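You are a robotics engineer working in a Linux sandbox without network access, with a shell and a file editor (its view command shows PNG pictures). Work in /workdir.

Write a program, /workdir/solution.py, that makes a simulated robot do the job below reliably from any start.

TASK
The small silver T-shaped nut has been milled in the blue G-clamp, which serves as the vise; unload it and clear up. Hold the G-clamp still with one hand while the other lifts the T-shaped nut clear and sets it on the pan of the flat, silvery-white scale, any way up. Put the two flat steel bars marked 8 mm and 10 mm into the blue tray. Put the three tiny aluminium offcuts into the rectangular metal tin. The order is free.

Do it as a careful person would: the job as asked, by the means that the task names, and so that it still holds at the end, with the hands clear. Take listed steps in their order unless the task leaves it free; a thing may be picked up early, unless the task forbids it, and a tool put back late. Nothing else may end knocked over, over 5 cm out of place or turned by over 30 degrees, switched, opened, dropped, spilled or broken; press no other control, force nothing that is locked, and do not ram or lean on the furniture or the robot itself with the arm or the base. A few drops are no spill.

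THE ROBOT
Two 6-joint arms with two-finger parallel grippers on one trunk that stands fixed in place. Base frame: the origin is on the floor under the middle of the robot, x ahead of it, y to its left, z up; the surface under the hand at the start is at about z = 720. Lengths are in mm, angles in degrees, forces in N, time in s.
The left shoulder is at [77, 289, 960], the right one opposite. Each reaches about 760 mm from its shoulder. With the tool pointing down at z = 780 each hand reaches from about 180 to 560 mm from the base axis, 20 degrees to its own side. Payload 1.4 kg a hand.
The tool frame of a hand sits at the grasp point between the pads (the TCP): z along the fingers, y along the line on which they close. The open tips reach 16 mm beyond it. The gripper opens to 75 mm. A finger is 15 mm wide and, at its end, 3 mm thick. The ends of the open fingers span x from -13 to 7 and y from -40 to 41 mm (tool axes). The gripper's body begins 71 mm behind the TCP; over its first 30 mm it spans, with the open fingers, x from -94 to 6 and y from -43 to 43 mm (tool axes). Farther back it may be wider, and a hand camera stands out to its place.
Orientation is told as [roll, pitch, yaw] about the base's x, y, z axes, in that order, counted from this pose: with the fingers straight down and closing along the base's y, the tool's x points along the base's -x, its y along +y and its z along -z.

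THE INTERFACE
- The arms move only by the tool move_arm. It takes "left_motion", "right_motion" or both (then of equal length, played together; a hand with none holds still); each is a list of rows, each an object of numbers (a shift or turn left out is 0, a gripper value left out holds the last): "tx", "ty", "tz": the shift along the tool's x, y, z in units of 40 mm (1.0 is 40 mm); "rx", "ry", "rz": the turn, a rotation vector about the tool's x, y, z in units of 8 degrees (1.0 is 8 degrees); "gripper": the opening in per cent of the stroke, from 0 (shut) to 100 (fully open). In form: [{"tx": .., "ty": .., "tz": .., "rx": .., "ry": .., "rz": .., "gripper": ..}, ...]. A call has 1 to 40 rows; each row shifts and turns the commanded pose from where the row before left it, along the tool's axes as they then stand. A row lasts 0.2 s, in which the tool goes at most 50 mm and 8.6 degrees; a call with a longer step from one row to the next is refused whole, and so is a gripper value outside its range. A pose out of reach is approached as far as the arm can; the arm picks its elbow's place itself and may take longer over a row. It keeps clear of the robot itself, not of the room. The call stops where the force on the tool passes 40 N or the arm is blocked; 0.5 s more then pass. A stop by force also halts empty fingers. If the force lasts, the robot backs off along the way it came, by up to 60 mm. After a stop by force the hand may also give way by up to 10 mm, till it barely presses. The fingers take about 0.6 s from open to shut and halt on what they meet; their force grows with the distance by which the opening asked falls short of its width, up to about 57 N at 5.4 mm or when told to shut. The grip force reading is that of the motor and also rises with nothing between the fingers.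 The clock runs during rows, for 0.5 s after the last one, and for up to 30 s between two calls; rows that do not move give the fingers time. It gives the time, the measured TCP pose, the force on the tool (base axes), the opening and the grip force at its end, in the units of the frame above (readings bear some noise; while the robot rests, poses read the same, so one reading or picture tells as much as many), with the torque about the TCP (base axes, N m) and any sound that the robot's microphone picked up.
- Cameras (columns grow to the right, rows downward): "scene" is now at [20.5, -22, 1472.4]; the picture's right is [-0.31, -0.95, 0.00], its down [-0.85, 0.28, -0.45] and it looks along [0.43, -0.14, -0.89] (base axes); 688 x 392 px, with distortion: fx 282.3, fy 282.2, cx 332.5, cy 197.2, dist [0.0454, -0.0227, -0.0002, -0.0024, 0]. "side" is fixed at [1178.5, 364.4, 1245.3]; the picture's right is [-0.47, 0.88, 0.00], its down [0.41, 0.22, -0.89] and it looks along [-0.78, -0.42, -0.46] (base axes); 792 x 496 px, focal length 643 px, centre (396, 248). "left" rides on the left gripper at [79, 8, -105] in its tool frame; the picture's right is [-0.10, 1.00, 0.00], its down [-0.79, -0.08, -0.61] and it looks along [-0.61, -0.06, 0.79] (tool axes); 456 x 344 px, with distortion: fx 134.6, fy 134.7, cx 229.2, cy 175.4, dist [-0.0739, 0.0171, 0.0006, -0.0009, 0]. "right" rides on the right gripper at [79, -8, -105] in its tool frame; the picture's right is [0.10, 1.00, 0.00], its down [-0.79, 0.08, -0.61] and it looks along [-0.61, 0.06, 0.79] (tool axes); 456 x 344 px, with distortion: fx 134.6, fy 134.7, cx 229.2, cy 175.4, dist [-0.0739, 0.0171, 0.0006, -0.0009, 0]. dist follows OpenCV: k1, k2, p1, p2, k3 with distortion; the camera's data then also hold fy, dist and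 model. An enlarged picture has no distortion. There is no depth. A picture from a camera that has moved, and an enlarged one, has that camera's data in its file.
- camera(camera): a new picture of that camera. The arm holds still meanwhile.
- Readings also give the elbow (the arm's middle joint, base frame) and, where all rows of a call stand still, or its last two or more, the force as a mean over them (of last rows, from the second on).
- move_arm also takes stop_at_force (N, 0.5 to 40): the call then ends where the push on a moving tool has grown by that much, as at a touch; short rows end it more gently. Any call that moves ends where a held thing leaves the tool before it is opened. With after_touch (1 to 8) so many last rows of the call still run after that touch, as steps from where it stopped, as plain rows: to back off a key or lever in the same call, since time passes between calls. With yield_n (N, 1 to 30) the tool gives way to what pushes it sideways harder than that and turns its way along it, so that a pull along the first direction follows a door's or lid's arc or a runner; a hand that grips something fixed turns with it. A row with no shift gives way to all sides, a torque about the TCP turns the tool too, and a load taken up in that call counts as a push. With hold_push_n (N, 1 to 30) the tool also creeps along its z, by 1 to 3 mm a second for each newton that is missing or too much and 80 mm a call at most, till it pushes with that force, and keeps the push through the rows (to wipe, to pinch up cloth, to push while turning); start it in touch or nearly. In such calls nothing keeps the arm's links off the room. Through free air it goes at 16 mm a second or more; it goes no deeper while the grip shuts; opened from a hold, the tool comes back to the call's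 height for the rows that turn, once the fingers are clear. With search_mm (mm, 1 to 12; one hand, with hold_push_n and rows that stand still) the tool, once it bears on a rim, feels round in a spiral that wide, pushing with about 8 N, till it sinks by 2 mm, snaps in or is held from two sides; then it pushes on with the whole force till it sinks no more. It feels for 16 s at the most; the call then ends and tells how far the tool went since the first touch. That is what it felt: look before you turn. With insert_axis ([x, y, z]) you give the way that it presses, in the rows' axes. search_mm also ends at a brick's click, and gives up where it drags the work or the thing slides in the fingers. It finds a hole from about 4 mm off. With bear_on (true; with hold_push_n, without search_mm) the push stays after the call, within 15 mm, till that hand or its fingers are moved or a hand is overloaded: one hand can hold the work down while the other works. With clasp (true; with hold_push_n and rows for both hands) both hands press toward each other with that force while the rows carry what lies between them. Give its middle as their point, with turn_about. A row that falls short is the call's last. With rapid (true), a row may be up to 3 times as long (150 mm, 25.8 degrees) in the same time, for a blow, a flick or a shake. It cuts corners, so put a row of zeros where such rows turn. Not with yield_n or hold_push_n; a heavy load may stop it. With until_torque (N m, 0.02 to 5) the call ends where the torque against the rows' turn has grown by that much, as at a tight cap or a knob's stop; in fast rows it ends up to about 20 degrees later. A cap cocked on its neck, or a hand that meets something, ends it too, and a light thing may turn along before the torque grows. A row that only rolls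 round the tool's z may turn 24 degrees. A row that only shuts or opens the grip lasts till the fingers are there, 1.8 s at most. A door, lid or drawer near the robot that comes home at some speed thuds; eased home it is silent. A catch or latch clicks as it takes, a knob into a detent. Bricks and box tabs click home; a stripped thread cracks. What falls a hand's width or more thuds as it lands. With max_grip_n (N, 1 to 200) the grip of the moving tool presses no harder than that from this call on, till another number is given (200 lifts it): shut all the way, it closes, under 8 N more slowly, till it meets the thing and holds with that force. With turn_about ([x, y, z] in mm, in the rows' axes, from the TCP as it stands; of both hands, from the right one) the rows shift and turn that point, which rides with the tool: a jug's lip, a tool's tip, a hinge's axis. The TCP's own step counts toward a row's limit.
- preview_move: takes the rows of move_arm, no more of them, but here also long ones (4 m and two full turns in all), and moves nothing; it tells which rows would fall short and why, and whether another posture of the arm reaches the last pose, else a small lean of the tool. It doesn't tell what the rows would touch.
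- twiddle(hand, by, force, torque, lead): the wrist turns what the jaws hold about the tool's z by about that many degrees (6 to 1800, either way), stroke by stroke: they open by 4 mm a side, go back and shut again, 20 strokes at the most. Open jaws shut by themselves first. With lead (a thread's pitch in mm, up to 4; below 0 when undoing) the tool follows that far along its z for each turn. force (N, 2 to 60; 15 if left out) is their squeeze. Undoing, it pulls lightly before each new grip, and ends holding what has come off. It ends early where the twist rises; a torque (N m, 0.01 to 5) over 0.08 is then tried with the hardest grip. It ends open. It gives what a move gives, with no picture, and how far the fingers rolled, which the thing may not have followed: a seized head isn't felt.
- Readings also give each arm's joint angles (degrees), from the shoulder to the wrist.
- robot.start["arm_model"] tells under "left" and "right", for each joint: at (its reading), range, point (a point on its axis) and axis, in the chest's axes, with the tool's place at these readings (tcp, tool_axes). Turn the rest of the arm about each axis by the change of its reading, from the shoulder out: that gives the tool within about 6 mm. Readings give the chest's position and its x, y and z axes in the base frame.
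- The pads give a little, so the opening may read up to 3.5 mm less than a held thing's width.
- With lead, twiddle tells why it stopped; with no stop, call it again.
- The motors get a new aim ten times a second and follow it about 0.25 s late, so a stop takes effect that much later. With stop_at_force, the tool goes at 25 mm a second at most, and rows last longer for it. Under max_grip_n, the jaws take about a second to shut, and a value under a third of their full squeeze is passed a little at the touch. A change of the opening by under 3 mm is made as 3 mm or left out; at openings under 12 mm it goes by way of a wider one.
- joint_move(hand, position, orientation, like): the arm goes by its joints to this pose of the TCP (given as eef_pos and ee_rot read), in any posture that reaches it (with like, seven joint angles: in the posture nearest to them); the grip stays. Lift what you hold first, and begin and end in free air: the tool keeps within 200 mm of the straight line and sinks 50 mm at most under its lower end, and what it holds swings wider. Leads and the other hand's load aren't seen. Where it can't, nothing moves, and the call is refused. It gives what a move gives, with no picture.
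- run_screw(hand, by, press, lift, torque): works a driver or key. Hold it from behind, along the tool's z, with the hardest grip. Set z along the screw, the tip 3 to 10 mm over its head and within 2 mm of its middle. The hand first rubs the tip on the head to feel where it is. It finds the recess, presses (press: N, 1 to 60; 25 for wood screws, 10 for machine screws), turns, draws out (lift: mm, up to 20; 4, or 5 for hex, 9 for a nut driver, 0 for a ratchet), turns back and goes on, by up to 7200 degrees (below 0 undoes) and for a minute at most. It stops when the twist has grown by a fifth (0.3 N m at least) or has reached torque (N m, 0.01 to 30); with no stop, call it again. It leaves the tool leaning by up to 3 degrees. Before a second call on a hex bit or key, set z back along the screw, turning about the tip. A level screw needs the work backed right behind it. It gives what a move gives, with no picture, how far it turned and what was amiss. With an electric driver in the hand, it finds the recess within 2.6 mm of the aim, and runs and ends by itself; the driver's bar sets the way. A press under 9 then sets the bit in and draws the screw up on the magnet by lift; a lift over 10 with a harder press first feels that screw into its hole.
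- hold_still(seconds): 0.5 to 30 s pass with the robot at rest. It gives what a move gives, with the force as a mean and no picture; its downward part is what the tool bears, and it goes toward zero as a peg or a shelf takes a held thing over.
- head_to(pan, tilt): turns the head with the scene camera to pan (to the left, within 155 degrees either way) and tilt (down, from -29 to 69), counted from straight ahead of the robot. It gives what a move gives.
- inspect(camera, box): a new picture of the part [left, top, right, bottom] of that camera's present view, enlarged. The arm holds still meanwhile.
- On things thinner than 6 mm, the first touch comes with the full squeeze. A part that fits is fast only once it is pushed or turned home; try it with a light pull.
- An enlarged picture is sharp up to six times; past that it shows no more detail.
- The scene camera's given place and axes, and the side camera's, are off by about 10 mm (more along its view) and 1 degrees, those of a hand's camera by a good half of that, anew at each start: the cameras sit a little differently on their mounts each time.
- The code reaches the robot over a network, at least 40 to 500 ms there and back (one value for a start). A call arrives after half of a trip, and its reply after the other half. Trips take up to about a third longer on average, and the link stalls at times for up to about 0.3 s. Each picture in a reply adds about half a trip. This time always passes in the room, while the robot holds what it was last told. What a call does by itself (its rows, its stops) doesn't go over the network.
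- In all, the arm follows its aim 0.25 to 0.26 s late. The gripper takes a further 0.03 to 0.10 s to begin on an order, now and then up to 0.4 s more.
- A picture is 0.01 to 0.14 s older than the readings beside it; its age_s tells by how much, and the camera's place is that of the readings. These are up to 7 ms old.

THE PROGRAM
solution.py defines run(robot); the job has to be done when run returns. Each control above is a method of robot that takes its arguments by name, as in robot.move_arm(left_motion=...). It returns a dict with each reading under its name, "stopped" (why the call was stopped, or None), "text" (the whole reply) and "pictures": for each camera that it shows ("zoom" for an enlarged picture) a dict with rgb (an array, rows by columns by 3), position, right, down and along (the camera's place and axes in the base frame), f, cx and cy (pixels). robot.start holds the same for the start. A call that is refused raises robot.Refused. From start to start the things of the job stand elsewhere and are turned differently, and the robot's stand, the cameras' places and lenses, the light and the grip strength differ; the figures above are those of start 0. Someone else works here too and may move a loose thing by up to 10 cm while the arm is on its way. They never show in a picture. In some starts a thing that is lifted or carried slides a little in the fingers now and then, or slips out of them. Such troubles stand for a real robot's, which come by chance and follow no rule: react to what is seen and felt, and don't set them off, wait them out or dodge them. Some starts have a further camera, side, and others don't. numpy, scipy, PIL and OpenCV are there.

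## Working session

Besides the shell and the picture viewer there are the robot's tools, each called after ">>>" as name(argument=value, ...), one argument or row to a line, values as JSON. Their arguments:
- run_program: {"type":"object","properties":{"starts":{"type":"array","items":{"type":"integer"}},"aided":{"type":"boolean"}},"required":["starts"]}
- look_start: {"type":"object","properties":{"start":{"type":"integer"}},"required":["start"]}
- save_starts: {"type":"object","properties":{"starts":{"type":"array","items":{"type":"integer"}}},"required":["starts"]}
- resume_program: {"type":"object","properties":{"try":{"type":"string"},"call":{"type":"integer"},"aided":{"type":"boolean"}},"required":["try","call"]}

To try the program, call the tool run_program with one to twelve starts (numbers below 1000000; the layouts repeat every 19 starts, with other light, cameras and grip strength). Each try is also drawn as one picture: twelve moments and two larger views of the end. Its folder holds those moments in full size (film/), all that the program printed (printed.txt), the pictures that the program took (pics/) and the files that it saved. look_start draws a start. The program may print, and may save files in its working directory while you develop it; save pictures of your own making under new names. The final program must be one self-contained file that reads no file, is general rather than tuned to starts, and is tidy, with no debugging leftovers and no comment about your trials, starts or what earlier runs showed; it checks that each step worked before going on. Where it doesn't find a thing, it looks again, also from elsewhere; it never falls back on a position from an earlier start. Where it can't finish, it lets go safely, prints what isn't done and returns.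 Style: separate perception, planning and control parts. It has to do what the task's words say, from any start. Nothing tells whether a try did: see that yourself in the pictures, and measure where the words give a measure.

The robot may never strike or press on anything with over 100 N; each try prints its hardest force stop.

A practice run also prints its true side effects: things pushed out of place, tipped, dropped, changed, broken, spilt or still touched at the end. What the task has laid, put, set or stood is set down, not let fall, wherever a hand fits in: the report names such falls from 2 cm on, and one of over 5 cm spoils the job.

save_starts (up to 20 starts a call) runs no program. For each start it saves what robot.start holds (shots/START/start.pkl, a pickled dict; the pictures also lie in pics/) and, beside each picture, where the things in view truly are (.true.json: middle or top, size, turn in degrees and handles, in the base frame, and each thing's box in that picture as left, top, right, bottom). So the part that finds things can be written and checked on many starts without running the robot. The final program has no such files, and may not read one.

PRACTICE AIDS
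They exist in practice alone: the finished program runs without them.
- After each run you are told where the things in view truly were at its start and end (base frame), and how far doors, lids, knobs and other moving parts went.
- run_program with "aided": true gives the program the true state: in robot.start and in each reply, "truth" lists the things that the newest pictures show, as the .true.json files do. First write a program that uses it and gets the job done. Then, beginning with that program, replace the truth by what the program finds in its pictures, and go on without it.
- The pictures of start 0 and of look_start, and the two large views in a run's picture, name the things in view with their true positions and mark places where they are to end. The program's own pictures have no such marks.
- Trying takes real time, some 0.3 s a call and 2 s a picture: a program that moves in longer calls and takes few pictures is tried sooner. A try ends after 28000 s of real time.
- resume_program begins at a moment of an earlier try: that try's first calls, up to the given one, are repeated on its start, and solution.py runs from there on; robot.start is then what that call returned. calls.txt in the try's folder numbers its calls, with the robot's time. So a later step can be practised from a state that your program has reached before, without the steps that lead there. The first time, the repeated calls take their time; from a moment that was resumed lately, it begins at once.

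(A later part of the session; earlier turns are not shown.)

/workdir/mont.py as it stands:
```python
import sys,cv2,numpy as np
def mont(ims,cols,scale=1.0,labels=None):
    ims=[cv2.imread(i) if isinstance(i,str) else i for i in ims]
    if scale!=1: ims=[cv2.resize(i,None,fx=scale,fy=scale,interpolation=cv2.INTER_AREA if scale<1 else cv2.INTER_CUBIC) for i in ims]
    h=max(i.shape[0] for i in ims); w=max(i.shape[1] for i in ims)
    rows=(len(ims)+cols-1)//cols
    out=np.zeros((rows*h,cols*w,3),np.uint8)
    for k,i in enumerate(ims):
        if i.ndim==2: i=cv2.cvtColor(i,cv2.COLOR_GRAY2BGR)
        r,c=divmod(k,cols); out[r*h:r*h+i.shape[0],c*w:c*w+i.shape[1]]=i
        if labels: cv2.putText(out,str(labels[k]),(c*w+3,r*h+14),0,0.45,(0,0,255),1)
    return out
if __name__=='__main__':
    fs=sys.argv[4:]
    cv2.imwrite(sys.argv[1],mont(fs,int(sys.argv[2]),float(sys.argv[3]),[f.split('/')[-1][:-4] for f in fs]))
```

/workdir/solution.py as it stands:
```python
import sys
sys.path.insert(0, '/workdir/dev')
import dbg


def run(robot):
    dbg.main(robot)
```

>>> run_program(
  starts=[11,12,13,15,17,28],
  aided=true,
)

```text
start 11: the program ran to its end; ended at 340 s after 187 calls; force stops 0; side effects: none; picture: runs/017_start11/film.png
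truly, at the start (base frame, mm): g clamp middle [500.0, -53.0, 733.0], turned 0.0 degrees; t-slot nut middle [552.0, -66.0, 729.0], turned -90.0 degrees; parts scale pan top [460.0, -385.0, 738.0], turned 0.0 degrees; steel parallel middle [445.0, 49.0, 725.0], turned 125.0 degrees; hardware tray middle [399.0, -185.0, 735.0], turned 173.0 degrees; steel parallel middle [559.0, -186.0, 724.0], turned -81.0 degrees; aluminium offcut middle [585.0, 114.0, 726.0], turned -140.0 degrees; offcut tin middle [470.0, 255.0, 745.0], turned -136.0 degrees; aluminium offcut middle [534.0, 31.0, 726.0], turned -35.0 degrees; aluminium offcut middle [346.0, 204.0, 726.0], turned -99.0 degrees; parts scale middle [460.0, -403.0, 729.0], turned 0.0 degrees
truly, at the end (base frame, mm): g clamp middle [501.0, -54.0, 733.0], turned 0.0 degrees; t-slot nut middle [456.0, -384.0, 747.0], turned -104.0 degrees; parts scale pan top [460.0, -385.0, 738.0], turned 0.0 degrees; steel parallel middle [435.0, -191.0, 729.0], turned 81.0 degrees; hardware tray middle [399.0, -185.0, 735.0], turned 173.0 degrees; steel parallel middle [366.0, -179.0, 728.0], turned 174.0 degrees; aluminium offcut middle [477.0, 252.0, 730.0], turned 158.0 degrees; offcut tin middle [470.0, 255.0, 745.0], turned -136.0 degrees; aluminium offcut middle [503.0, 284.0, 730.0], turned -50.0 degrees; aluminium offcut middle [441.0, 229.0, 730.0], turned -49.0 degrees
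truly, parts that move: parts scale tare button slides from 0 (shut) to 2 (open) mm: -0 at the start, -0 to -0 on the way, -0 at the end
Done: 3 x offcut to the tin.
Done: 2 x bar to the tray.
Done: 1 x nut to the scale.

start 12: the program ran to its end; ended at 363 s after 189 calls; force stops 0; side effects: none; picture: runs/017_start12/film.png
truly, at the start (base frame, mm): g clamp middle [527.0, 251.0, 733.0], turned 45.0 degrees; t-slot nut middle [573.0, 279.0, 729.0], turned -45.0 degrees; parts scale pan top [733.0, -12.0, 738.0], turned 45.0 degrees; steel parallel middle [401.0, 124.0, 725.0], turned -67.0 degrees; hardware tray middle [580.0, 71.0, 735.0], turned 45.0 degrees; steel parallel middle [689.0, 146.0, 724.0], turned -132.0 degrees; aluminium offcut middle [556.0, 573.0, 726.0], turned -54.0 degrees; offcut tin middle [245.0, 517.0, 745.0], turned 35.0 degrees; aluminium offcut middle [293.0, 343.0, 726.0], turned -80.0 degrees; aluminium offcut middle [275.0, 298.0, 726.0], turned -65.0 degrees; ball-nose milling tool middle [475.0, 692.0, 750.0], turned 53.0 degrees
truly, at the end (base frame, mm): g clamp middle [526.0, 252.0, 733.0], turned 45.0 degrees; t-slot nut middle [690.0, -4.0, 747.0], turned -103.0 degrees; parts scale pan top [733.0, -12.0, 738.0], turned 45.0 degrees; steel parallel middle [590.0, 99.0, 729.0], turned -130.0 degrees; hardware tray middle [580.0, 71.0, 735.0], turned 45.0 degrees; steel parallel middle [556.0, 43.0, 728.0], turned 144.0 degrees; aluminium offcut middle [280.0, 540.0, 730.0], turned -54.0 degrees; offcut tin middle [245.0, 517.0, 745.0], turned 35.0 degrees; aluminium offcut middle [247.0, 515.0, 730.0], turned 65.0 degrees; aluminium offcut middle [218.0, 497.0, 730.0], turned 14.0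 degrees; aluminium test block middle [148.0, 884.0, 740.0], turned -40.0 degrees
truly, parts that move: parts scale tare button slides from 0 (shut) to 2 (open) mm: -0 at the start, -0 to -0 on the way, -0 at the end
Done: 3 x offcut to the tin.
Done: 2 x bar to the tray.
Done: 1 x nut to the scale.

start 13: the program ran to its end; ended at 449 s after 197 calls; force stops 0; side effects: none; picture: runs/017_start13/film.png
truly, at the start (base frame, mm): g clamp middle [450.0, -189.0, 733.0], turned 0.0 degrees; t-slot nut middle [502.0, -202.0, 729.0], turned -90.0 degrees; parts scale pan top [410.0, -521.0, 738.0], turned 0.0 degrees; steel parallel middle [280.0, -196.0, 725.0], turned 93.0 degrees; hardware tray middle [360.0, -354.0, 735.0], turned 0.0 degrees; steel parallel middle [479.0, -356.0, 724.0], turned 94.0 degrees; aluminium offcut middle [639.0, 9.0, 726.0], turned 159.0 degrees; offcut tin middle [493.0, 116.0, 745.0], turned 14.0 degrees; aluminium offcut middle [513.0, -8.0, 726.0], turned -17.0 degrees; aluminium offcut middle [278.0, 20.0, 726.0], turned 9.0 degrees; parts scale middle [410.0, -539.0, 729.0], turned 0.0 degrees; spanner middle [610.0, -288.0, 725.0], turned -78.0 degrees; parts scale tare button middle [465.0, -625.0, 739.0], slid to -0.0 (shut 0.0, open 2.0)
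truly, at the end (base frame, mm): g clamp middle [451.0, -190.0, 733.0], turned 0.0 degrees; t-slot nut middle [411.0, -519.0, 747.0], turned -127.0 degrees; parts scale pan top [410.0, -521.0, 738.0], turned 0.0 degrees; steel parallel middle [322.0, -357.0, 729.0], turned -87.0 degrees; hardware tray middle [360.0, -354.0, 735.0], turned 0.0 degrees; steel parallel middle [390.0, -354.0, 728.0], turned 178.0 degrees; aluminium offcut middle [489.0, 116.0, 730.0], turned 98.0 degrees; offcut tin middle [493.0, 117.0, 745.0], turned 13.0 degrees; aluminium offcut middle [537.0, 124.0, 730.0], turned 11.0 degrees; aluminium offcut middle [452.0, 108.0, 730.0], turned 176.0 degrees; parts scale middle [410.0, -539.0, 729.0], turned 0.0 degrees
truly, parts that move: parts scale tare button slides from 0 (shut) to 2 (open) mm: -0 at the start, -0 to -0 on the way, -0 at the end
Done: 3 x offcut to the tin.
Done: 2 x bar to the tray.
Done: 1 x nut to the scale.

start 15: the program ran to its end; ended at 411 s after 227 calls; force stops 0; side effects: none; picture: runs/017_start15/film.png
truly, at the start (base frame, mm): g clamp middle [500.0, 26.0, 733.0], turned 0.0 degrees; t-slot nut middle [552.0, 13.0, 729.0], turned -90.0 degrees; parts scale pan top [460.0, -306.0, 738.0], turned 0.0 degrees; steel parallel middle [353.0, 140.0, 725.0], turned -80.0 degrees; hardware tray middle [410.0, -139.0, 735.0], turned 0.0 degrees; steel parallel middle [555.0, -80.0, 724.0], turned -42.0 degrees; aluminium offcut middle [664.0, 237.0, 726.0], turned 101.0 degrees; offcut tin middle [364.0, 321.0, 745.0], turned 66.0 degrees; aluminium offcut middle [511.0, 129.0, 726.0], turned 77.0 degrees; aluminium offcut middle [552.0, 128.0, 726.0], turned 43.0 degrees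; parts scale middle [460.0, -324.0, 729.0], turned 0.0 degrees
truly, at the end (base frame, mm): g clamp middle [503.0, 25.0, 733.0], turned 1.0 degrees; t-slot nut middle [455.0, -307.0, 747.0], turned -95.0 degrees; parts scale pan top [460.0, -306.0, 738.0], turned 0.0 degrees; steel parallel middle [378.0, -140.0, 729.0], turned -55.0 degrees; hardware tray middle [410.0, -139.0, 735.0], turned 0.0 degrees; steel parallel middle [446.0, -138.0, 728.0], turned -65.0 degrees; aluminium offcut middle [382.0, 359.0, 730.0], turned 147.0 degrees; offcut tin middle [364.0, 321.0, 745.0], turned 66.0 degrees; aluminium offcut middle [363.0, 321.0, 730.0], turned 89.0 degrees; aluminium offcut middle [351.0, 288.0, 730.0], turned 150.0 degrees
truly, parts that move: parts scale tare button slides from 0 (shut) to 2 (open) mm: -0 at the start, -0 to -0 on the way, -0 at the end
Setback: the right arm stopped in row 6 (right hand): the held thing left the tool; the commanded pose is now the measured one.
Done: 3 x offcut to the tin.
Done: 2 x bar to the tray.
Done: 1 x nut to the scale.

start 17: the program ran to its end; ended at 415 s after 228 calls; force stops 0; side effects: none; picture: runs/017_start17/film.png
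truly, at the start (base frame, mm): g clamp middle [450.0, -133.0, 733.0], turned 0.0 degrees; t-slot nut middle [502.0, -146.0, 729.0], turned -90.0 degrees; parts scale pan top [410.0, -465.0, 738.0], turned 0.0 degrees; steel parallel middle [281.0, -73.0, 725.0], turned 55.0 degrees; hardware tray middle [360.0, -298.0, 735.0], turned 0.0 degrees; steel parallel middle [492.0, -303.0, 724.0], turned 27.0 degrees; aluminium offcut middle [570.0, 102.0, 726.0], turned -153.0 degrees; offcut tin middle [403.0, 213.0, 745.0], turned 105.0 degrees; aluminium offcut middle [354.0, 83.0, 726.0], turned 107.0 degrees; aluminium offcut middle [268.0, 1.0, 726.0], turned -70.0 degrees; spanner middle [610.0, -233.0, 725.0], turned -78.0 degrees; parts scale middle [410.0, -483.0, 729.0], turned 0.0 degrees; parts scale tare button middle [465.0, -569.0, 739.0], slid to -0.0 (shut 0.0, open 2.0)
truly, at the end (base frame, mm): g clamp middle [452.0, -134.0, 733.0], turned -1.0 degrees; t-slot nut middle [407.0, -464.0, 747.0], turned -121.0 degrees; parts scale pan top [410.0, -465.0, 738.0], turned 0.0 degrees; steel parallel middle [401.0, -301.0, 729.0], turned 88.0 degrees; hardware tray middle [360.0, -298.0, 735.0], turned 0.0 degrees; steel parallel middle [333.0, -297.0, 728.0], turned 0.0 degrees; aluminium offcut middle [399.0, 216.0, 730.0], turned -103.0 degrees; offcut tin middle [403.0, 213.0, 745.0], turned 105.0 degrees; aluminium offcut middle [394.0, 253.0, 730.0], turned 20.0 degrees; aluminium offcut middle [408.0, 182.0, 730.0], turned -73.0 degrees; parts scale middle [410.0, -483.0, 729.0], turned 0.0 degrees
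truly, parts that move: parts scale tare button slides from 0 (shut) to 2 (open) mm: -0 at the start, -0 to -0 on the way, -0 at the end
Done: 3 x offcut to the tin.
Done: 2 x bar to the tray.
Done: 1 x nut to the scale.

start 28: the program ran to its end; ended at 347 s after 187 calls; force stops 0; side effects: none; picture: runs/017_start28/film.png
truly, at the start (base frame, mm): g clamp middle [550.0, 30.0, 733.0], turned 0.0 degrees; t-slot nut middle [602.0, 17.0, 729.0], turned -90.0 degrees; parts scale pan top [510.0, -302.0, 738.0], turned 0.0 degrees; steel parallel middle [432.0, 117.0, 725.0], turned -179.0 degrees; hardware tray middle [455.0, -111.0, 735.0], turned -168.0 degrees; steel parallel middle [612.0, -150.0, 724.0], turned -89.0 degrees; aluminium offcut middle [614.0, 298.0, 726.0], turned -151.0 degrees; offcut tin middle [502.0, 363.0, 745.0], turned 89.0 degrees; aluminium offcut middle [492.0, 242.0, 726.0], turned -164.0 degrees; aluminium offcut middle [396.0, 169.0, 726.0], turned -55.0 degrees; parts scale middle [510.0, -320.0, 729.0], turned 0.0 degrees
truly, at the end (base frame, mm): g clamp middle [550.0, 27.0, 733.0], turned -3.0 degrees; t-slot nut middle [510.0, -301.0, 747.0], turned -96.0 degrees; parts scale pan top [510.0, -302.0, 738.0], turned 0.0 degrees; steel parallel middle [497.0, -101.0, 729.0], turned -80.0 degrees; hardware tray middle [455.0, -111.0, 735.0], turned -168.0 degrees; steel parallel middle [429.0, -115.0, 728.0], turned -176.0 degrees; aluminium offcut middle [500.0, 365.0, 730.0], turned -175.0 degrees; offcut tin middle [502.0, 363.0, 745.0], turned 89.0 degrees; aluminium offcut middle [500.0, 325.0, 730.0], turned -14.0 degrees; aluminium offcut middle [500.0, 405.0, 730.0], turned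 76.0 degrees
truly, parts that move: parts scale tare button slides from 0 (shut) to 2 (open) mm: -0 at the start, -0 to -0 on the way, -0 at the end
Done: 3 x offcut to the tin.
Done: 2 x bar to the tray.
Done: 1 x nut to the scale.
```

```bash
cd /workdir; cat src/*.py > solution.py; python3 -c "import solution"; cp solution.py dev/sol_v1.py; grep -E "Setback|admit|tips|END|elsewhere" runs/017_start15/dbg.txt runs/017_start28/dbg.txt runs/017_start17/dbg.txt| cut -c12-220
```

```text
art15/dbg.txt:[4 1s] tips left True
art15/dbg.txt:[7 8s] tips right True
art15/dbg.txt:[24 17s] admit scene scale want 1 cands 0.84 0.40 0.31 0.24 -> [ 465. -322.]
art15/dbg.txt:[24 17s] admit scene tray want 1 cands 0.90 -1.00 -1.00 -1.00 -> [ 411. -141.](0.9 -2.5 0°)
art15/dbg.txt:[24 17s] admit scene clamp want 1 cands 0.93 0.43 0.36 0.24 -> [502.  24.](2.2 -2.1 -0°)
art15/dbg.txt:[24 17s] admit scene tin want 1 cands 0.93 0.31 0.29 0.27 -> [367. 324.](3.5 3.0 -1°)
art15/dbg.txt:[24 17s] admit scene nut want 1 cands 0.78 0.25 0.23 0.14 -> [558.  14.](5.5 1.3 0°)
art15/dbg.txt:[24 17s] admit scene bar want 2 cands 1.07 1.07 0.34 0.30 0.17 -> [357. 142.](4.2 1.8 0°) [560. -79.](4.6 0.7 -0°)
art15/dbg.txt:[24 17s] admit scene offcut want 3 cands 0.96 0.89 0.86 0.32 0.30 0.03 -> [516. 131.](5.1 1.5 -0°) [671. 239.](7.1 2.4 -1°) [557. 130.](5.4 1.8 0°)
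art15/dbg.txt:[64 100s] admit left offcut want 1 cands 0.89@4 -> [361. 326.]@4(-2.2 5.3 -0°)
art15/dbg.txt:[86 133s] admit left offcut want 1 cands 0.69@4 -> [381. 366.]@4(-1.0 7.2 1°)
art15/dbg.txt:[106 167s] admit left offcut want 1 cands 0.76@4 -> [350. 293.]@4(-0.9 4.9 -1°)
art15/dbg.txt:[126 200s] admit left bar want 1 cands 0.58@4 -> [ 381. -136.]@4(3.1 3.7 0°)
art15/dbg.txt:[146 228s] admit left bar want 1 cands 0.64@4 -> [ 449. -133.]@4(3.1 5.3 0°)
art15/dbg.txt:[165 288s] PRINT Setback: the right arm stopped in row 6 (right hand): the held thing left the tool; the commanded pose is now the measured one.
art15/dbg.txt:[191 310s] admit scene scale want 1 cands 0.85 0.47 0.37 0.37 -> [ 463. -319.]
art15/dbg.txt:[191 310s] admit scene tray want 1 cands 0.87 0.46 -1.00 -1.00 -> [ 412. -135.](2.2 3.7 0°)
art15/dbg.txt:[191 310s] admit scene clamp want 1 cands 0.93 0.40 0.28 0.24 -> [502.  29.](2.0 4.5 1°)
art15/dbg.txt:[191 310s] admit scene tin want 1 cands 0.85 0.28 0.27 0.18 -> [362. 327.](-1.7 5.6 -0°)
art15/dbg.txt:[191 310s] admit scene nut want 1 cands 0.72 0.25 0.21 0.19 -> [545.  16.](1.4 4.6 -2°)
art15/dbg.txt:[221 392s] admit right nut want 1 cands 0.84@18 -> [ 460. -303.]@18(5.2 3.5 -0°)
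art15/dbg.txt:[227 411s] END cpu 91 real 794 mem 624
art28/dbg.txt:[4 1s] tips left True
art28/dbg.txt:[7 7s] tips right True
art28/dbg.txt:[24 16s] admit scene scale want 1 cands 0.94 0.49 0.47 0.35 -> [ 528. -312.]
art28/dbg.txt:[24 16s] admit scene tray want 1 cands 0.95 -1.00 -1.00 -1.00 -> [ 467. -105.](11.9 6.3 1°)
art28/dbg.txt:[24 16s] admit scene clamp want 1 cands 0.87 0.37 0.34 0.22 -> [561.  39.](10.8 9.3 1°)
art28/dbg.txt:[24 16s] admit scene tin want 1 cands 0.95 0.49 0.41 0.21 -> [505. 374.](2.5 11.2 1°)
art28/dbg.txt:[24 16s] admit scene nut want 1 cands 0.78 0.45 0.44 0.27 -> [612.  28.](9.7 11.1 1°)
art28/dbg.txt:[24 16s] admit scene bar want 2 cands 1.07 0.99 0.36 0.35 0.27 -> [ 625. -140.](12.5 10.2 1°) [440. 126.](8.0 9.5 2°)
art28/dbg.txt:[24 16s] admit scene offcut want 3 cands 0.92 0.91 0.90 0.90 0.35 0.28 -> [620. 310.](6.0 12.3 1°) [498. 253.](5.7 10.7 2°) [402. 178.](6.4 8.6 -3°)
art28/dbg.txt:[64 97s] admit left offcut want 1 cands 0.83@4 -> [504. 369.]@4(4.1 4.5 0°)
art28/dbg.txt:[84 130s] admit left offcut want 1 cands 0.80@4 -> [506. 329.]@4(5.9 4.5 -1°)
art28/dbg.txt:[104 164s] admit left offcut want 1 cands 0.71@4 -> [505. 409.]@4(4.9 4.4 1°)
art28/dbg.txt:[126 205s] admit right bar want 1 cands 0.61@4 -> [ 435. -114.]@4(6.0 1.2 1°)
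art28/dbg.txt:[147 238s] admit right bar want 1 cands 0.86@4 -> [506. -98.]@4(8.6 3.0 0°)
art28/dbg.txt:[181 328s] admit right nut want 1 cands 0.79@18 -> [ 520. -298.]@18(9.9 2.7 1°)
art28/dbg.txt:[187 347s] END cpu 63 real 629 mem 520
art17/dbg.txt:[4 1s] tips left True
art17/dbg.txt:[7 9s] tips right True
art17/dbg.txt:[24 16s] admit scene scale want 1 cands 0.80 0.38 0.34 0.32 -> [ 420. -486.](9.6 -3.0 -0°)
art17/dbg.txt:[24 16s] admit scene tray want 1 cands 0.75 0.64 -1.00 -1.00 -> [ 367. -301.](7.1 -2.5 -0°)
art17/dbg.txt:[24 16s] admit scene clamp want 1 cands 0.92 0.27 0.21 0.16 -> [ 459. -135.](8.6 -2.1 -0°)
art17/dbg.txt:[24 16s] admit scene tin want 1 cands 0.95 0.34 0.31 0.16 -> [409. 214.](6.0 1.4 0°)
art17/dbg.txt:[24 16s] admit scene nut want 1 cands 0.84 0.33 0.32 0.18 -> [ 510. -148.](8.2 -1.9 -0°)
art17/dbg.txt:[24 16s] admit scene bar want 2 cands 1.00 0.87 0.40 0.33 0.24 -> [ 499. -306.](7.2 -2.6 0°) [287. -74.](6.4 -1.2 -0°)
art17/dbg.txt:[24 16s] admit scene offcut want 3 cands 0.86 0.83 0.79 0.34 0.33 0.24 -> [578. 102.](8.2 0.2 -0°) [360.  83.](6.4 -0.4 -0°)
art17/dbg.txt:[58 87s] elsewhere nut False
art17/dbg.txt:[66 97s] admit left offcut want 1 cands 0.89@4 -> [408. 214.]@4(8.6 -2.2 -2°)
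art17/dbg.txt:[78 118s] elsewhere nut False
art17/dbg.txt:[86 127s] admit left offcut want 1 cands 0.83@4 -> [403. 251.]@4(9.5 -1.9 -0°)
art17/dbg.txt:[89 132s] admit left offcut want 1 cands 0.35#1 0.25 0.11#1 0.06#1 -> 
art17/dbg.txt:[92 139s] admit left offcut want 1 cands 0.43 0.42#1 0.37#1 0.35 -> 
art17/dbg.txt:[97 154s] admit right offcut want 1 cands 0.38 0.31#1 0.31 0.24#1 -> 
art17/dbg.txt:[100 159s] admit right offcut want 1 cands 0.44@18 0.40@18 0.26#1@18 0.11#1@18 -> 
art17/dbg.txt:[103 164s] admit right offcut want 1 cands 0.30#1 0.21 0.09#1@4 0.09#1@4 -> 
art17/dbg.txt:[108 178s] admit left offcut want 1 cands 0.18 0.03#1@4 -0.01@4 -0.01@4 -> 
art17/dbg.txt:[113 192s] admit right offcut want 1 cands 0.56#1@18 0.35@18 0.34#1@18 0.25#1@18 -> 
art17/dbg.txt:[116 199s] admit right offcut want 1 cands 0.25@4 0.16#1@18 0.13@18 0.13@18 -> 
art17/dbg.txt:[119 206s] admit right offcut want 1 cands 0.45 0.45 0.41#1 0.34#1@4 -> 
art17/dbg.txt:[124 222s] admit left offcut want 1 cands 0.73 0.73 0.62#1 0.46#1 -> [274.  -0.](6.1 -1.4 -0°)
art17/dbg.txt:[144 254s] admit left offcut want 1 cands 0.86@4 -> [417. 180.]@4(8.7 -2.0 1°)
art17/dbg.txt:[168 295s] admit right bar want 1 cands 0.81@4 -> [ 335. -300.]@4(2.3 -3.0 -0°)
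art17/dbg.txt:[188 324s] admit right bar want 1 cands 0.60@4 -> [ 405. -304.]@4(3.7 -3.1 -0°)
art17/dbg.txt:[222 396s] admit right nut want 1 cands 0.74@18 -> [ 410. -467.]@18(3.0 -3.2 -1°)
art17/dbg.txt:[228 415s] END cpu 73 real 705 mem 537
```

>>> run_program(
  starts=[2001,2002,2003,2004],
)

```text
start 2001: the program ran to its end; ended at 415 s after 199 calls; force stops 0; side effects: none; picture: runs/018_start2001/film.png
truly, at the start (base frame, mm): g clamp middle [550.0, -240.0, 733.0], turned 0.0 degrees; t-slot nut middle [602.0, -253.0, 729.0], turned -90.0 degrees; parts scale pan top [510.0, -572.0, 738.0], turned 0.0 degrees; steel parallel middle [377.0, -211.0, 725.0], turned -58.0 degrees; hardware tray middle [430.0, -392.0, 735.0], turned 13.0 degrees; steel parallel middle [609.0, -418.0, 724.0], turned 13.0 degrees; aluminium offcut middle [725.0, 91.0, 726.0], turned -153.0 degrees; offcut tin middle [415.0, 126.0, 745.0], turned -141.0 degrees; aluminium offcut middle [558.0, 20.0, 726.0], turned -69.0 degrees; aluminium offcut middle [453.0, -25.0, 726.0], turned -172.0 degrees; parts scale middle [510.0, -590.0, 729.0], turned 0.0 degrees
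truly, at the end (base frame, mm): g clamp middle [548.0, -241.0, 733.0], turned -5.0 degrees; t-slot nut middle [510.0, -572.0, 747.0], turned -124.0 degrees; parts scale pan top [510.0, -572.0, 738.0], turned 0.0 degrees; steel parallel middle [462.0, -386.0, 729.0], turned 13.0 degrees; hardware tray middle [430.0, -392.0, 735.0], turned 13.0 degrees; steel parallel middle [390.0, -399.0, 728.0], turned -78.0 degrees; aluminium offcut middle [454.0, 149.0, 730.0], turned -134.0 degrees; offcut tin middle [415.0, 126.0, 745.0], turned -141.0 degrees; aluminium offcut middle [414.0, 127.0, 730.0], turned -58.0 degrees; aluminium offcut middle [383.0, 99.0, 730.0], turned -138.0 degrees
truly, parts that move: parts scale tare button slides from 0 (shut) to 2 (open) mm: -0 at the start, -0 to -0 on the way, -0 at the end
Done: 3 x offcut to the tin.
Done: 2 x bar to the tray.
Done: 1 x nut to the scale.

start 2002: the program ran to its end; ended at 404 s after 186 calls; force stops 0; side effects: none; picture: runs/018_start2002/film.png
truly, at the start (base frame, mm): g clamp middle [500.0, -101.0, 733.0], turned 0.0 degrees; t-slot nut middle [552.0, -114.0, 729.0], turned -90.0 degrees; parts scale pan top [460.0, -433.0, 738.0], turned 0.0 degrees; steel parallel middle [363.0, 14.0, 725.0], turned -124.0 degrees; hardware tray middle [385.0, -235.0, 735.0], turned -12.0 degrees; steel parallel middle [544.0, -285.0, 724.0], turned -65.0 degrees; aluminium offcut middle [658.0, 323.0, 726.0], turned -179.0 degrees; offcut tin middle [524.0, 288.0, 745.0], turned 130.0 degrees; aluminium offcut middle [568.0, -1.0, 726.0], turned 83.0 degrees; aluminium offcut middle [489.0, 120.0, 726.0], turned 168.0 degrees; parts scale middle [460.0, -451.0, 729.0],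 turned 0.0 degrees; spanner middle [660.0, -201.0, 725.0], turned -78.0 degrees
truly, at the end (base frame, mm): g clamp middle [502.0, -103.0, 733.0], turned 0.0 degrees; t-slot nut middle [458.0, -433.0, 747.0], turned -112.0 degrees; parts scale pan top [460.0, -433.0, 738.0], turned 0.0 degrees; steel parallel middle [351.0, -229.0, 729.0], turned -131.0 degrees; hardware tray middle [385.0, -235.0, 735.0], turned -12.0 degrees; steel parallel middle [415.0, -243.0, 728.0], turned 44.0 degrees; aluminium offcut middle [498.0, 321.0, 730.0], turned 132.0 degrees; offcut tin middle [525.0, 290.0, 745.0], turned 130.0 degrees; aluminium offcut middle [553.0, 258.0, 730.0], turned 49.0 degrees; aluminium offcut middle [525.0, 290.0, 730.0], turned -87.0 degrees
truly, parts that move: parts scale tare button slides from 0 (shut) to 2 (open) mm: -0 at the start, -0 to -0 on the way, -0 at the end
Done: 3 x offcut to the tin.
Done: 2 x bar to the tray.
Done: 1 x nut to the scale.

start 2003: the program ran to its end; ended at 512 s after 268 calls; force stops 0; side effects: none; picture: runs/018_start2003/film.png
truly, at the start (base frame, mm): g clamp middle [500.0, -86.0, 733.0], turned 0.0 degrees; t-slot nut middle [552.0, -99.0, 729.0], turned -90.0 degrees; parts scale pan top [460.0, -418.0, 738.0], turned 0.0 degrees; steel parallel middle [358.0, 25.0, 725.0], turned 23.0 degrees; hardware tray middle [408.0, -222.0, 735.0], turned 8.0 degrees; steel parallel middle [546.0, -281.0, 724.0], turned -177.0 degrees; aluminium offcut middle [645.0, 293.0, 726.0], turned -108.0 degrees; offcut tin middle [450.0, 191.0, 745.0], turned -17.0 degrees; aluminium offcut middle [380.0, 91.0, 726.0], turned 39.0 degrees; aluminium offcut middle [505.0, 37.0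, 726.0], turned -141.0 degrees; parts scale middle [460.0, -436.0, 729.0], turned 0.0 degrees
truly, at the end (base frame, mm): g clamp middle [501.0, -91.0, 733.0], turned -6.0 degrees; t-slot nut middle [459.0, -417.0, 747.0], turned -105.0 degrees; parts scale pan top [460.0, -418.0, 738.0], turned 0.0 degrees; steel parallel middle [370.0, -229.0, 729.0], turned 100.0 degrees; hardware tray middle [408.0, -222.0, 735.0], turned 8.0 degrees; steel parallel middle [440.0, -217.0, 728.0], turned -173.0 degrees; aluminium offcut middle [445.0, 193.0, 730.0], turned -112.0 degrees; offcut tin middle [450.0, 191.0, 745.0], turned -17.0 degrees; aluminium offcut middle [479.0, 182.0, 730.0], turned 73.0 degrees; aluminium offcut middle [414.0, 201.0, 730.0], turned -103.0 degrees
truly, parts that move: parts scale tare button slides from 0 (shut) to 2 (open) mm: -0 at the start, -0 to -0 on the way, -0 at the end
Setback: the right arm stopped in row 8 (right hand): the held thing left the tool; the commanded pose is now the measured one.
Setback: the right arm stopped in row 5 (right hand): the held thing left the tool; the commanded pose is now the measured one.
Done: 3 x offcut to the tin.
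Done: 2 x bar to the tray.
Done: 1 x nut to the scale.

start 2004: the program ran to its end; ended at 376 s after 195 calls; force stops 0; side effects: none; picture: runs/018_start2004/film.png
truly, at the start (base frame, mm): g clamp middle [550.0, 30.0, 733.0], turned 0.0 degrees; t-slot nut middle [602.0, 17.0, 729.0], turned -90.0 degrees; parts scale pan top [510.0, -302.0, 738.0], turned 0.0 degrees; steel parallel middle [432.0, 117.0, 725.0], turned -179.0 degrees; hardware tray middle [455.0, -111.0, 735.0], turned -168.0 degrees; steel parallel middle [612.0, -150.0, 724.0], turned -89.0 degrees; aluminium offcut middle [614.0, 298.0, 726.0], turned -151.0 degrees; offcut tin middle [502.0, 363.0, 745.0], turned 89.0 degrees; aluminium offcut middle [492.0, 242.0, 726.0], turned -164.0 degrees; aluminium offcut middle [396.0, 169.0, 726.0], turned -56.0 degrees; parts scale middle [510.0, -320.0, 729.0], turned 0.0 degrees; parts scale tare button middle [565.0, -406.0, 739.0], slid to -0.0 (shut 0.0, open 2.0)
truly, at the end (base frame, mm): g clamp middle [552.0, 26.0, 733.0], turned -3.0 degrees; t-slot nut middle [515.0, -300.0, 747.0], turned -94.0 degrees; parts scale pan top [510.0, -302.0, 738.0], turned 0.0 degrees; steel parallel middle [489.0, -104.0, 734.0], turned -167.0 degrees; hardware tray middle [455.0, -111.0, 735.0], turned -168.0 degrees; steel parallel middle [433.0, -115.0, 728.0], turned -180.0 degrees; aluminium offcut middle [503.0, 325.0, 730.0], turned -101.0 degrees; offcut tin middle [502.0, 365.0, 745.0], turned 89.0 degrees; aluminium offcut middle [502.0, 364.0, 730.0], turned -84.0 degrees; aluminium offcut middle [508.0, 405.0, 730.0], turned 75.0 degrees
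truly, parts that move: parts scale tare button slides from 0 (shut) to 2 (open) mm: -0 at the start, -0 to -0 on the way, -0 at the end
Done: 3 x offcut to the tin.
Done: 2 x bar to the tray.
Done: 1 x nut to the scale.
```

```bash
cd /workdir; ls runs/018_start2004 runs/018_start2004/film; cat runs/018_start2004/calls.txt | sed -n 105,160p | cut -c1-200; ls runs/018_start2004/pics | tr '\n' ' '
```

```text
runs/018_start2004:
calls.txt
film
film.png
pics
printed.txt
solution.py

runs/018_start2004/film:
00_0s.png
01_17s.png
02_49s.png
03_77s.png
04_96s.png
05_116s.png
06_141s.png
07_166s.png
08_207s.png
09_261s.png
10_336s.png
11_376s.png
105 181.2 s move_arm
106 182.1 s joint_move
107 190.2 s move_arm
108 190.4 s inspect
109 190.7 s inspect
110 193.8 s move_arm
111 193.9 s inspect
112 195.7 s move_arm
113 197.1 s move_arm
114 198.6 s move_arm
115 200.2 s move_arm
116 202.5 s move_arm
117 207.4 s move_arm
118 207.6 s inspect
119 209.7 s move_arm
120 211.2 s move_arm
121 212.7 s move_arm
122 214.0 s move_arm
123 215.3 s move_arm
124 216.6 s move_arm
125 217.7 s move_arm
126 220.4 s move_arm
127 220.6 s inspect
128 220.9 s inspect
129 225.5 s move_arm
130 225.7 s inspect
131 226.0 s inspect
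132 232.8 s move_arm
133 233.0 s inspect
134 233.3 s inspect
135 236.4 s move_arm
136 236.6 s inspect
137 238.4 s move_arm
138 239.7 s move_arm
139 240.9 s move_arm
140 242.2 s move_arm
141 243.5 s move_arm
142 245.8 s move_arm
143 248.9 s move_arm
144 249.1 s inspect
145 250.9 s move_arm
146 252.4 s move_arm
147 253.7 s move_arm
148 255.0 s move_arm
149 256.3 s move_arm
150 258.2 s move_arm
151 260.5 s move_arm
152 260.7 s inspect
153 261.0 s inspect
154 264.2 s move_arm
155 264.3 s inspect
156 264.6 s inspect
157 302.0 s move_arm
158 302.9 s joint_move
159 310.8 s move_arm
160 311.0 s inspect
000_left.json 000_left.png 000_right.json 000_right.png 000_scene.json 000_scene.png 000_side.json 000_side.png 002_left.json 002_left.png 003_right.json 003_right.png 004_zoom.json 004_zoom.png 008_zoom.json 008_zoom.png 013_scene.json 013_scene.png 014_zoom.json 014_zoom.png 015_zoom.json 015_zoom.png 016_zoom.json 016_zoom.png 017_zoom.json 017_zoom.png 018_zoom.json 018_zoom.png 019_zoom.json 019_zoom.png 020_zoom.json 020_zoom.png 021_zoom.json 021_zoom.png 022_zoom.json 022_zoom.png 023_zoom.json 023_zoom.png 024_zoom.json 024_zoom.png 025_zoom.json 025_zoom.png 026_zoom.json 026_zoom.png 029_zoom.json 029_zoom.png 030_zoom.json 030_zoom.png 033_zoom.json 033_zoom.png 034_zoom.json 034_zoom.png 037_zoom.json 037_zoom.png 038_zoom.json 038_zoom.png 044_zoom.json 044_zoom.png 045_zoom.json 045_zoom.png 048_zoom.json 048_zoom.png 049_zoom.json 049_zoom.png 052_zoom.json 052_zoom.png 053_zoom.json 053_zoom.png 056_zoom.json 056_zoom.png 057_zoom.json 057_zoom.png 059_zoom.json 059_zoom.png 068_zoom.json 068_zoom.png 077_zoom.json 077_zoom.png 078_zoom.json 078_zoom.png 081_zoom.json 081_zoom.png 082_zoom.json 082_zoom.png 084_zoom.json 084_zoom.png 093_zoom.json 093_zoom.png 101_zoom.json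 101_zoom.png 102_zoom.json 102_zoom.png 105_zoom.json 105_zoom.png 106_zoom.json 106_zoom.png 108_zoom.json 108_zoom.png 116_zoom.json 116_zoom.png 124_zoom.json 124_zoom.png 125_zoom.json 125_zoom.png 130_zoom.json 130_zoom.png 131_zoom.json 131_zoom.png 134_zoom.json 134_zoom.png 142_zoom.json 142_zoom.png 152_zoom.json 152_zoom.png 153_zoom.json 153_zoom.png 155_zoom.json 155_zoom.png 156_zoom.json 156_zoom.png 159_zoom.json 159_zoom.png 160_zoom.json 160_zoom.png 162_zoom.json 162_zoom.png 171_zoom.json 171_zoom.png 180_zoom.json 180_zoom.png 181_zoom.json 181_zoom.png 183_zoom.json 183_zoom.png 184_zoom.json 184_zoom.png 189_zoom.json 189_zoom.png 190_zoom.json 190_zoom.png 192_zoom.json 192_zoom.png 200_zoom.json 200_zoom.png 201_zoom.json 201_zoom.png 203_zoom.json 203_zoom.png 211_zoom.json 211_zoom.png 221_zoom.json 221_zoom.png 222_zoom.json 222_zoom.png 
```

```bash
cd /workdir; P=runs/018_start2004/pics; python3 mont.py v/a.png 4 0.8 $P/131_zoom.png $P/142_zoom.png $P/152_zoom.png $P/155_zoom.png $P/156_zoom.png $P/159_zoom.png $P/162_zoom.png $P/171_zoom.png $P/180_zoom.png $P/181_zoom.png $P/183_zoom.png $P/184_zoom.png
```

```text
(no output)
```

View /workdir/v/a.png

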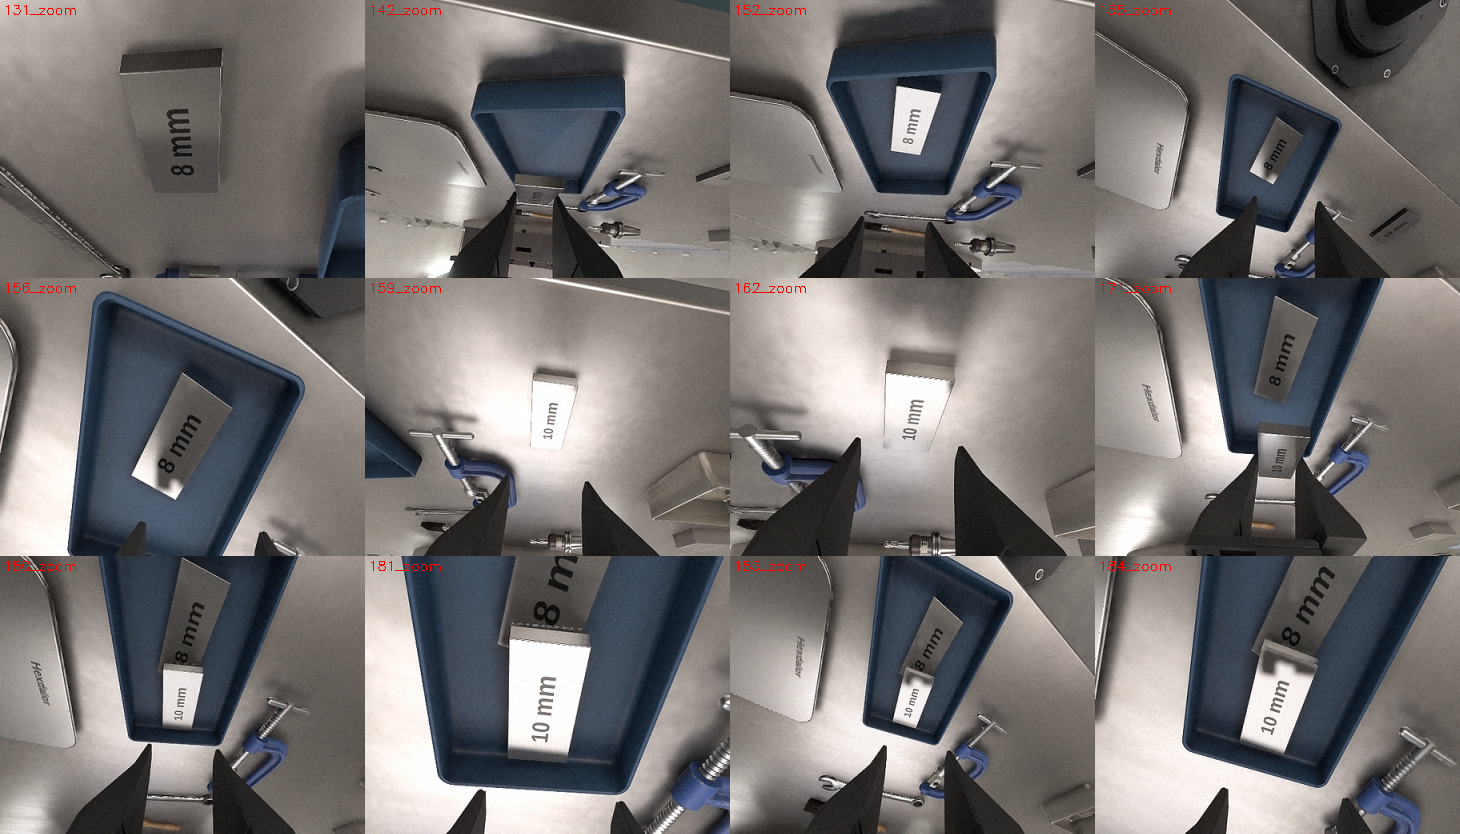

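```bash
cd /workdir; python3 mont.py v/a.png 2 0.55 runs/017_start28/ad_126.jpg runs/017_start15/ad_126.jpg runs/017_start15/ad_146.jpg runs/017_start17/ad_188.jpg runs/017_start15/ad_086.jpg runs/017_start28/ad_104.jpg; grep -h "admit" runs/017_start1[123]/dbg.txt | grep -v scene | cut -c1-150
```

```text
[64 99s] admit left offcut want 1 cands 0.88@4 -> [486. 253.]@4(8.7 0.8 0°)
[84 127s] admit left offcut want 1 cands 0.74@4 -> [449. 229.]@4(8.0 0.3 -1°)
[87 132s] admit left offcut want 1 cands 0.68 0.67#1 0.33#1 0.23#1 -> [542.  32.](7.9 0.9 0°)
[107 166s] admit left offcut want 1 cands 0.77@4 -> [512. 285.]@4(9.1 1.1 0°)
[129 210s] admit right bar want 1 cands 0.86@4 -> [ 373. -178.]@4(6.8 1.2 0°)
[149 244s] admit right bar want 1 cands 0.87@4 -> [ 443. -190.]@4(7.6 0.7 -0°)
[181 321s] admit right nut want 1 cands 0.81@18 -> [ 465. -385.]@18(8.8 -1.2 0°)
[66 117s] admit left offcut want 1 cands 0.78@4 -> [239. 526.]@4(-7.7 10.6 -1°)
[86 150s] admit left offcut want 1 cands 0.75@4 -> [273. 549.]@4(-7.5 9.3 0°)
[106 184s] admit left offcut want 1 cands 0.77@4 -> [212. 506.]@4(-6.1 9.0 -1°)
[126 219s] admit left bar want 1 cands 0.65@4 -> [551.  51.]@4(-5.5 8.1 -0°)
[146 251s] admit left bar want 1 cands 0.74@4 -> [584. 106.]@4(-6.0 7.0 -0°)
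[184 346s] admit left nut want 1 cands 0.28@18 -> 
[187 350s] admit left nut want 1 cands 0.65@18 0.64@18 0.45#3@18 0.43#1@18 -> [684.   3.]@18(-6.3 7.5 -0°)
[69 146s] admit right offcut want 1 cands 0.94@4 -> [493. 115.]@4(3.8 0.2 2°)
[93 207s] admit left offcut want 1 cands 0.54@4 -> [455. 106.]@4(2.8 -2.1 -3°)
[113 242s] admit left offcut want 1 cands 0.48@4 -> [542. 123.]@4(4.7 -1.4 1°)
[135 291s] admit right bar want 1 cands 0.68@4 -> [ 390. -355.]@4(-0.3 -1.2 0°)
[157 339s] admit right bar want 1 cands 0.82@4 -> [ 321. -357.]@4(-0.6 -0.4 -1°)
[191 425s] admit right nut want 1 cands 0.61@18 -> [ 409. -520.]@18(-1.9 -1.5 -1°)
```

View /workdir/v/a.png

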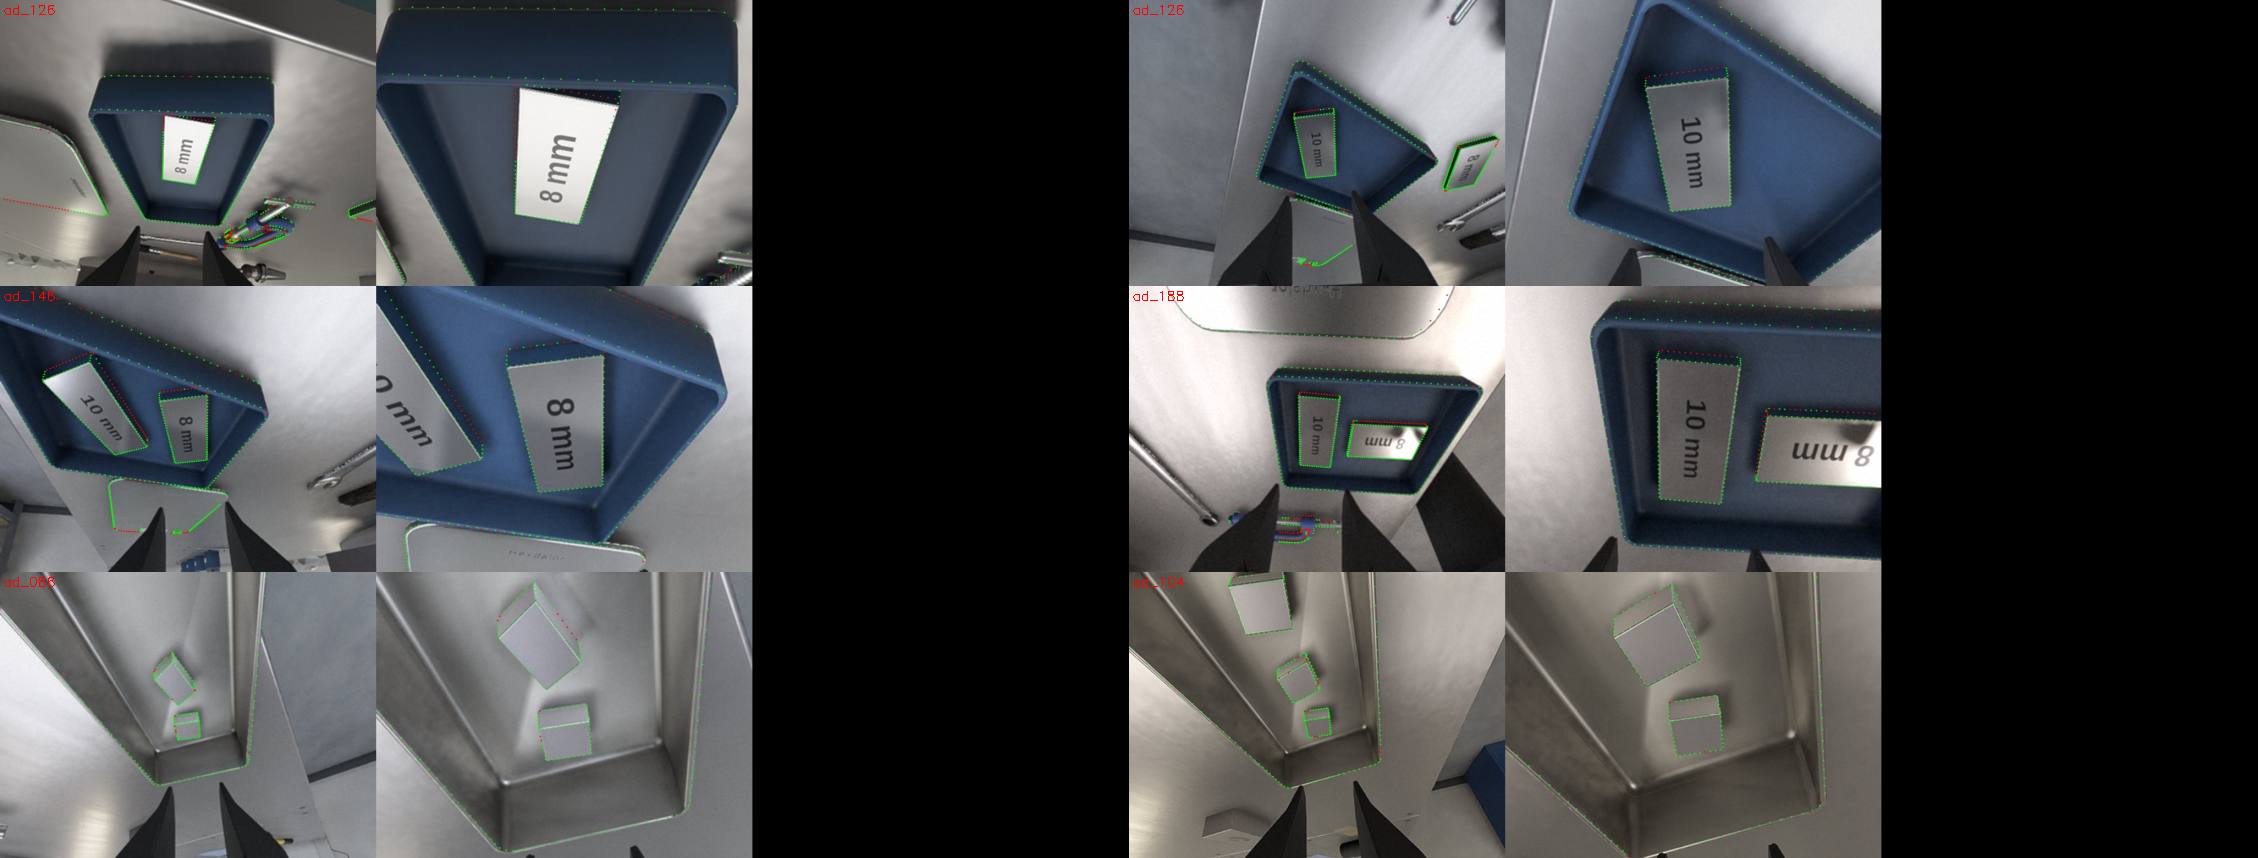

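```bash
cd /workdir; cat dev/t32.py; grep -h -E "TAKE|SET" runs/017_start12/dbg.txt runs/017_start28/dbg.txt
```

```text
from lib import *
for run in sys.argv[1:]:
    L=pickle.load(open(f'runs/{run}/log.pkl','rb'));held=None;out=[]
    for i,(n,k,r) in enumerate(L):
        if n!='move_arm': continue
        h=[x for x in HANDS if x+'_motion' in k][0];rows=k[h+'_motion'];T=read_pose(r,h)
        ts=[t for t in r.get('truth') or [] if t['name'] in('t-slot nut','steel parallel','aluminium offcut')]
        loc=[apply(inverse(T),t['centre']) for t in ts]
        if len(rows)==1 and rows[0].get('gripper')==0 and loc and min(map(np.linalg.norm,loc))<35:
            held=h;j=np.argmin(np.linalg.norm(loc,axis=1));ref=loc[j];dev=['%d %s %s ref%s'%(i,h[0],ts[j]['name'][-6:],ref.round().astype(int))]
        elif held==h and len(rows)==1: print(run,' '.join(dev));held=None
        elif held==h and loc: dev.append('%d,%d,%d'%tuple((min(loc,key=np.linalg.norm)-ref).round()))
[46 80s] TAKE offcut left c0.0 l16 r0 s0 m20 o41 w17
[56 101s] SET tin c0.0 [-1. -1.  5.]
[66 117s] TAKE offcut left c0.0 l22 r0 s0 m19 o46 w22
[76 135s] SET tin c0.1 [41. -2.  5.]
[86 150s] TAKE offcut left c0.0 l15 r0 s0 m16 o44 w21
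[96 169s] SET tin c0.4 [-39.  -2.   6.]
[106 184s] TAKE bar left c8.4 l49 r-6 s-11 m13 o57 w34
[116 205s] SET tray c0.0 [-35.   2.   5.]
[126 219s] TAKE bar left c0.3 l7 r0 s0 m57 o56 w34
[136 237s] SET tray c5.6 [30.  7. 10.]
[149 279s] TAKE clamp right c14.5 l43 r18 s1 m15 o33 w11
[159 299s] TAKE nut left c8.0 l25 r-6 s-23 m58 o49 w21
[173 331s] SET scale c4.3 [-21.  56.  26.]
[44 68s] TAKE offcut left c0.0 l19 r0 s0 m9 o43 w19
[54 85s] SET tin c0.0 [ 0. -0.  5.]
[64 97s] TAKE offcut left c0.0 l17 r0 s1 m48 o49 w25
[74 114s] SET tin c0.6 [-39.  -1.   6.]
[84 130s] TAKE offcut left c0.0 l21 r0 s0 m49 o45 w21
[94 149s] SET tin c0.7 [42.  1.  7.]
[106 173s] TAKE bar right c4.2 l39 r-4 s-12 m15 o62 w34
[116 191s] SET tray c0.1 [-31.   0.   5.]
[126 205s] TAKE bar right c0.3 l27 r1 s0 m18 o59 w35
[136 222s] SET tray c2.4 [41.  1.  7.]
[149 276s] TAKE clamp left c15.2 l50 r20 s-12 m30 o43 w21
[159 294s] TAKE nut right c15.2 l34 r12 s6 m12 o42 w22
[171 315s] SET scale c0.0 [ 1. 18. 19.]
```

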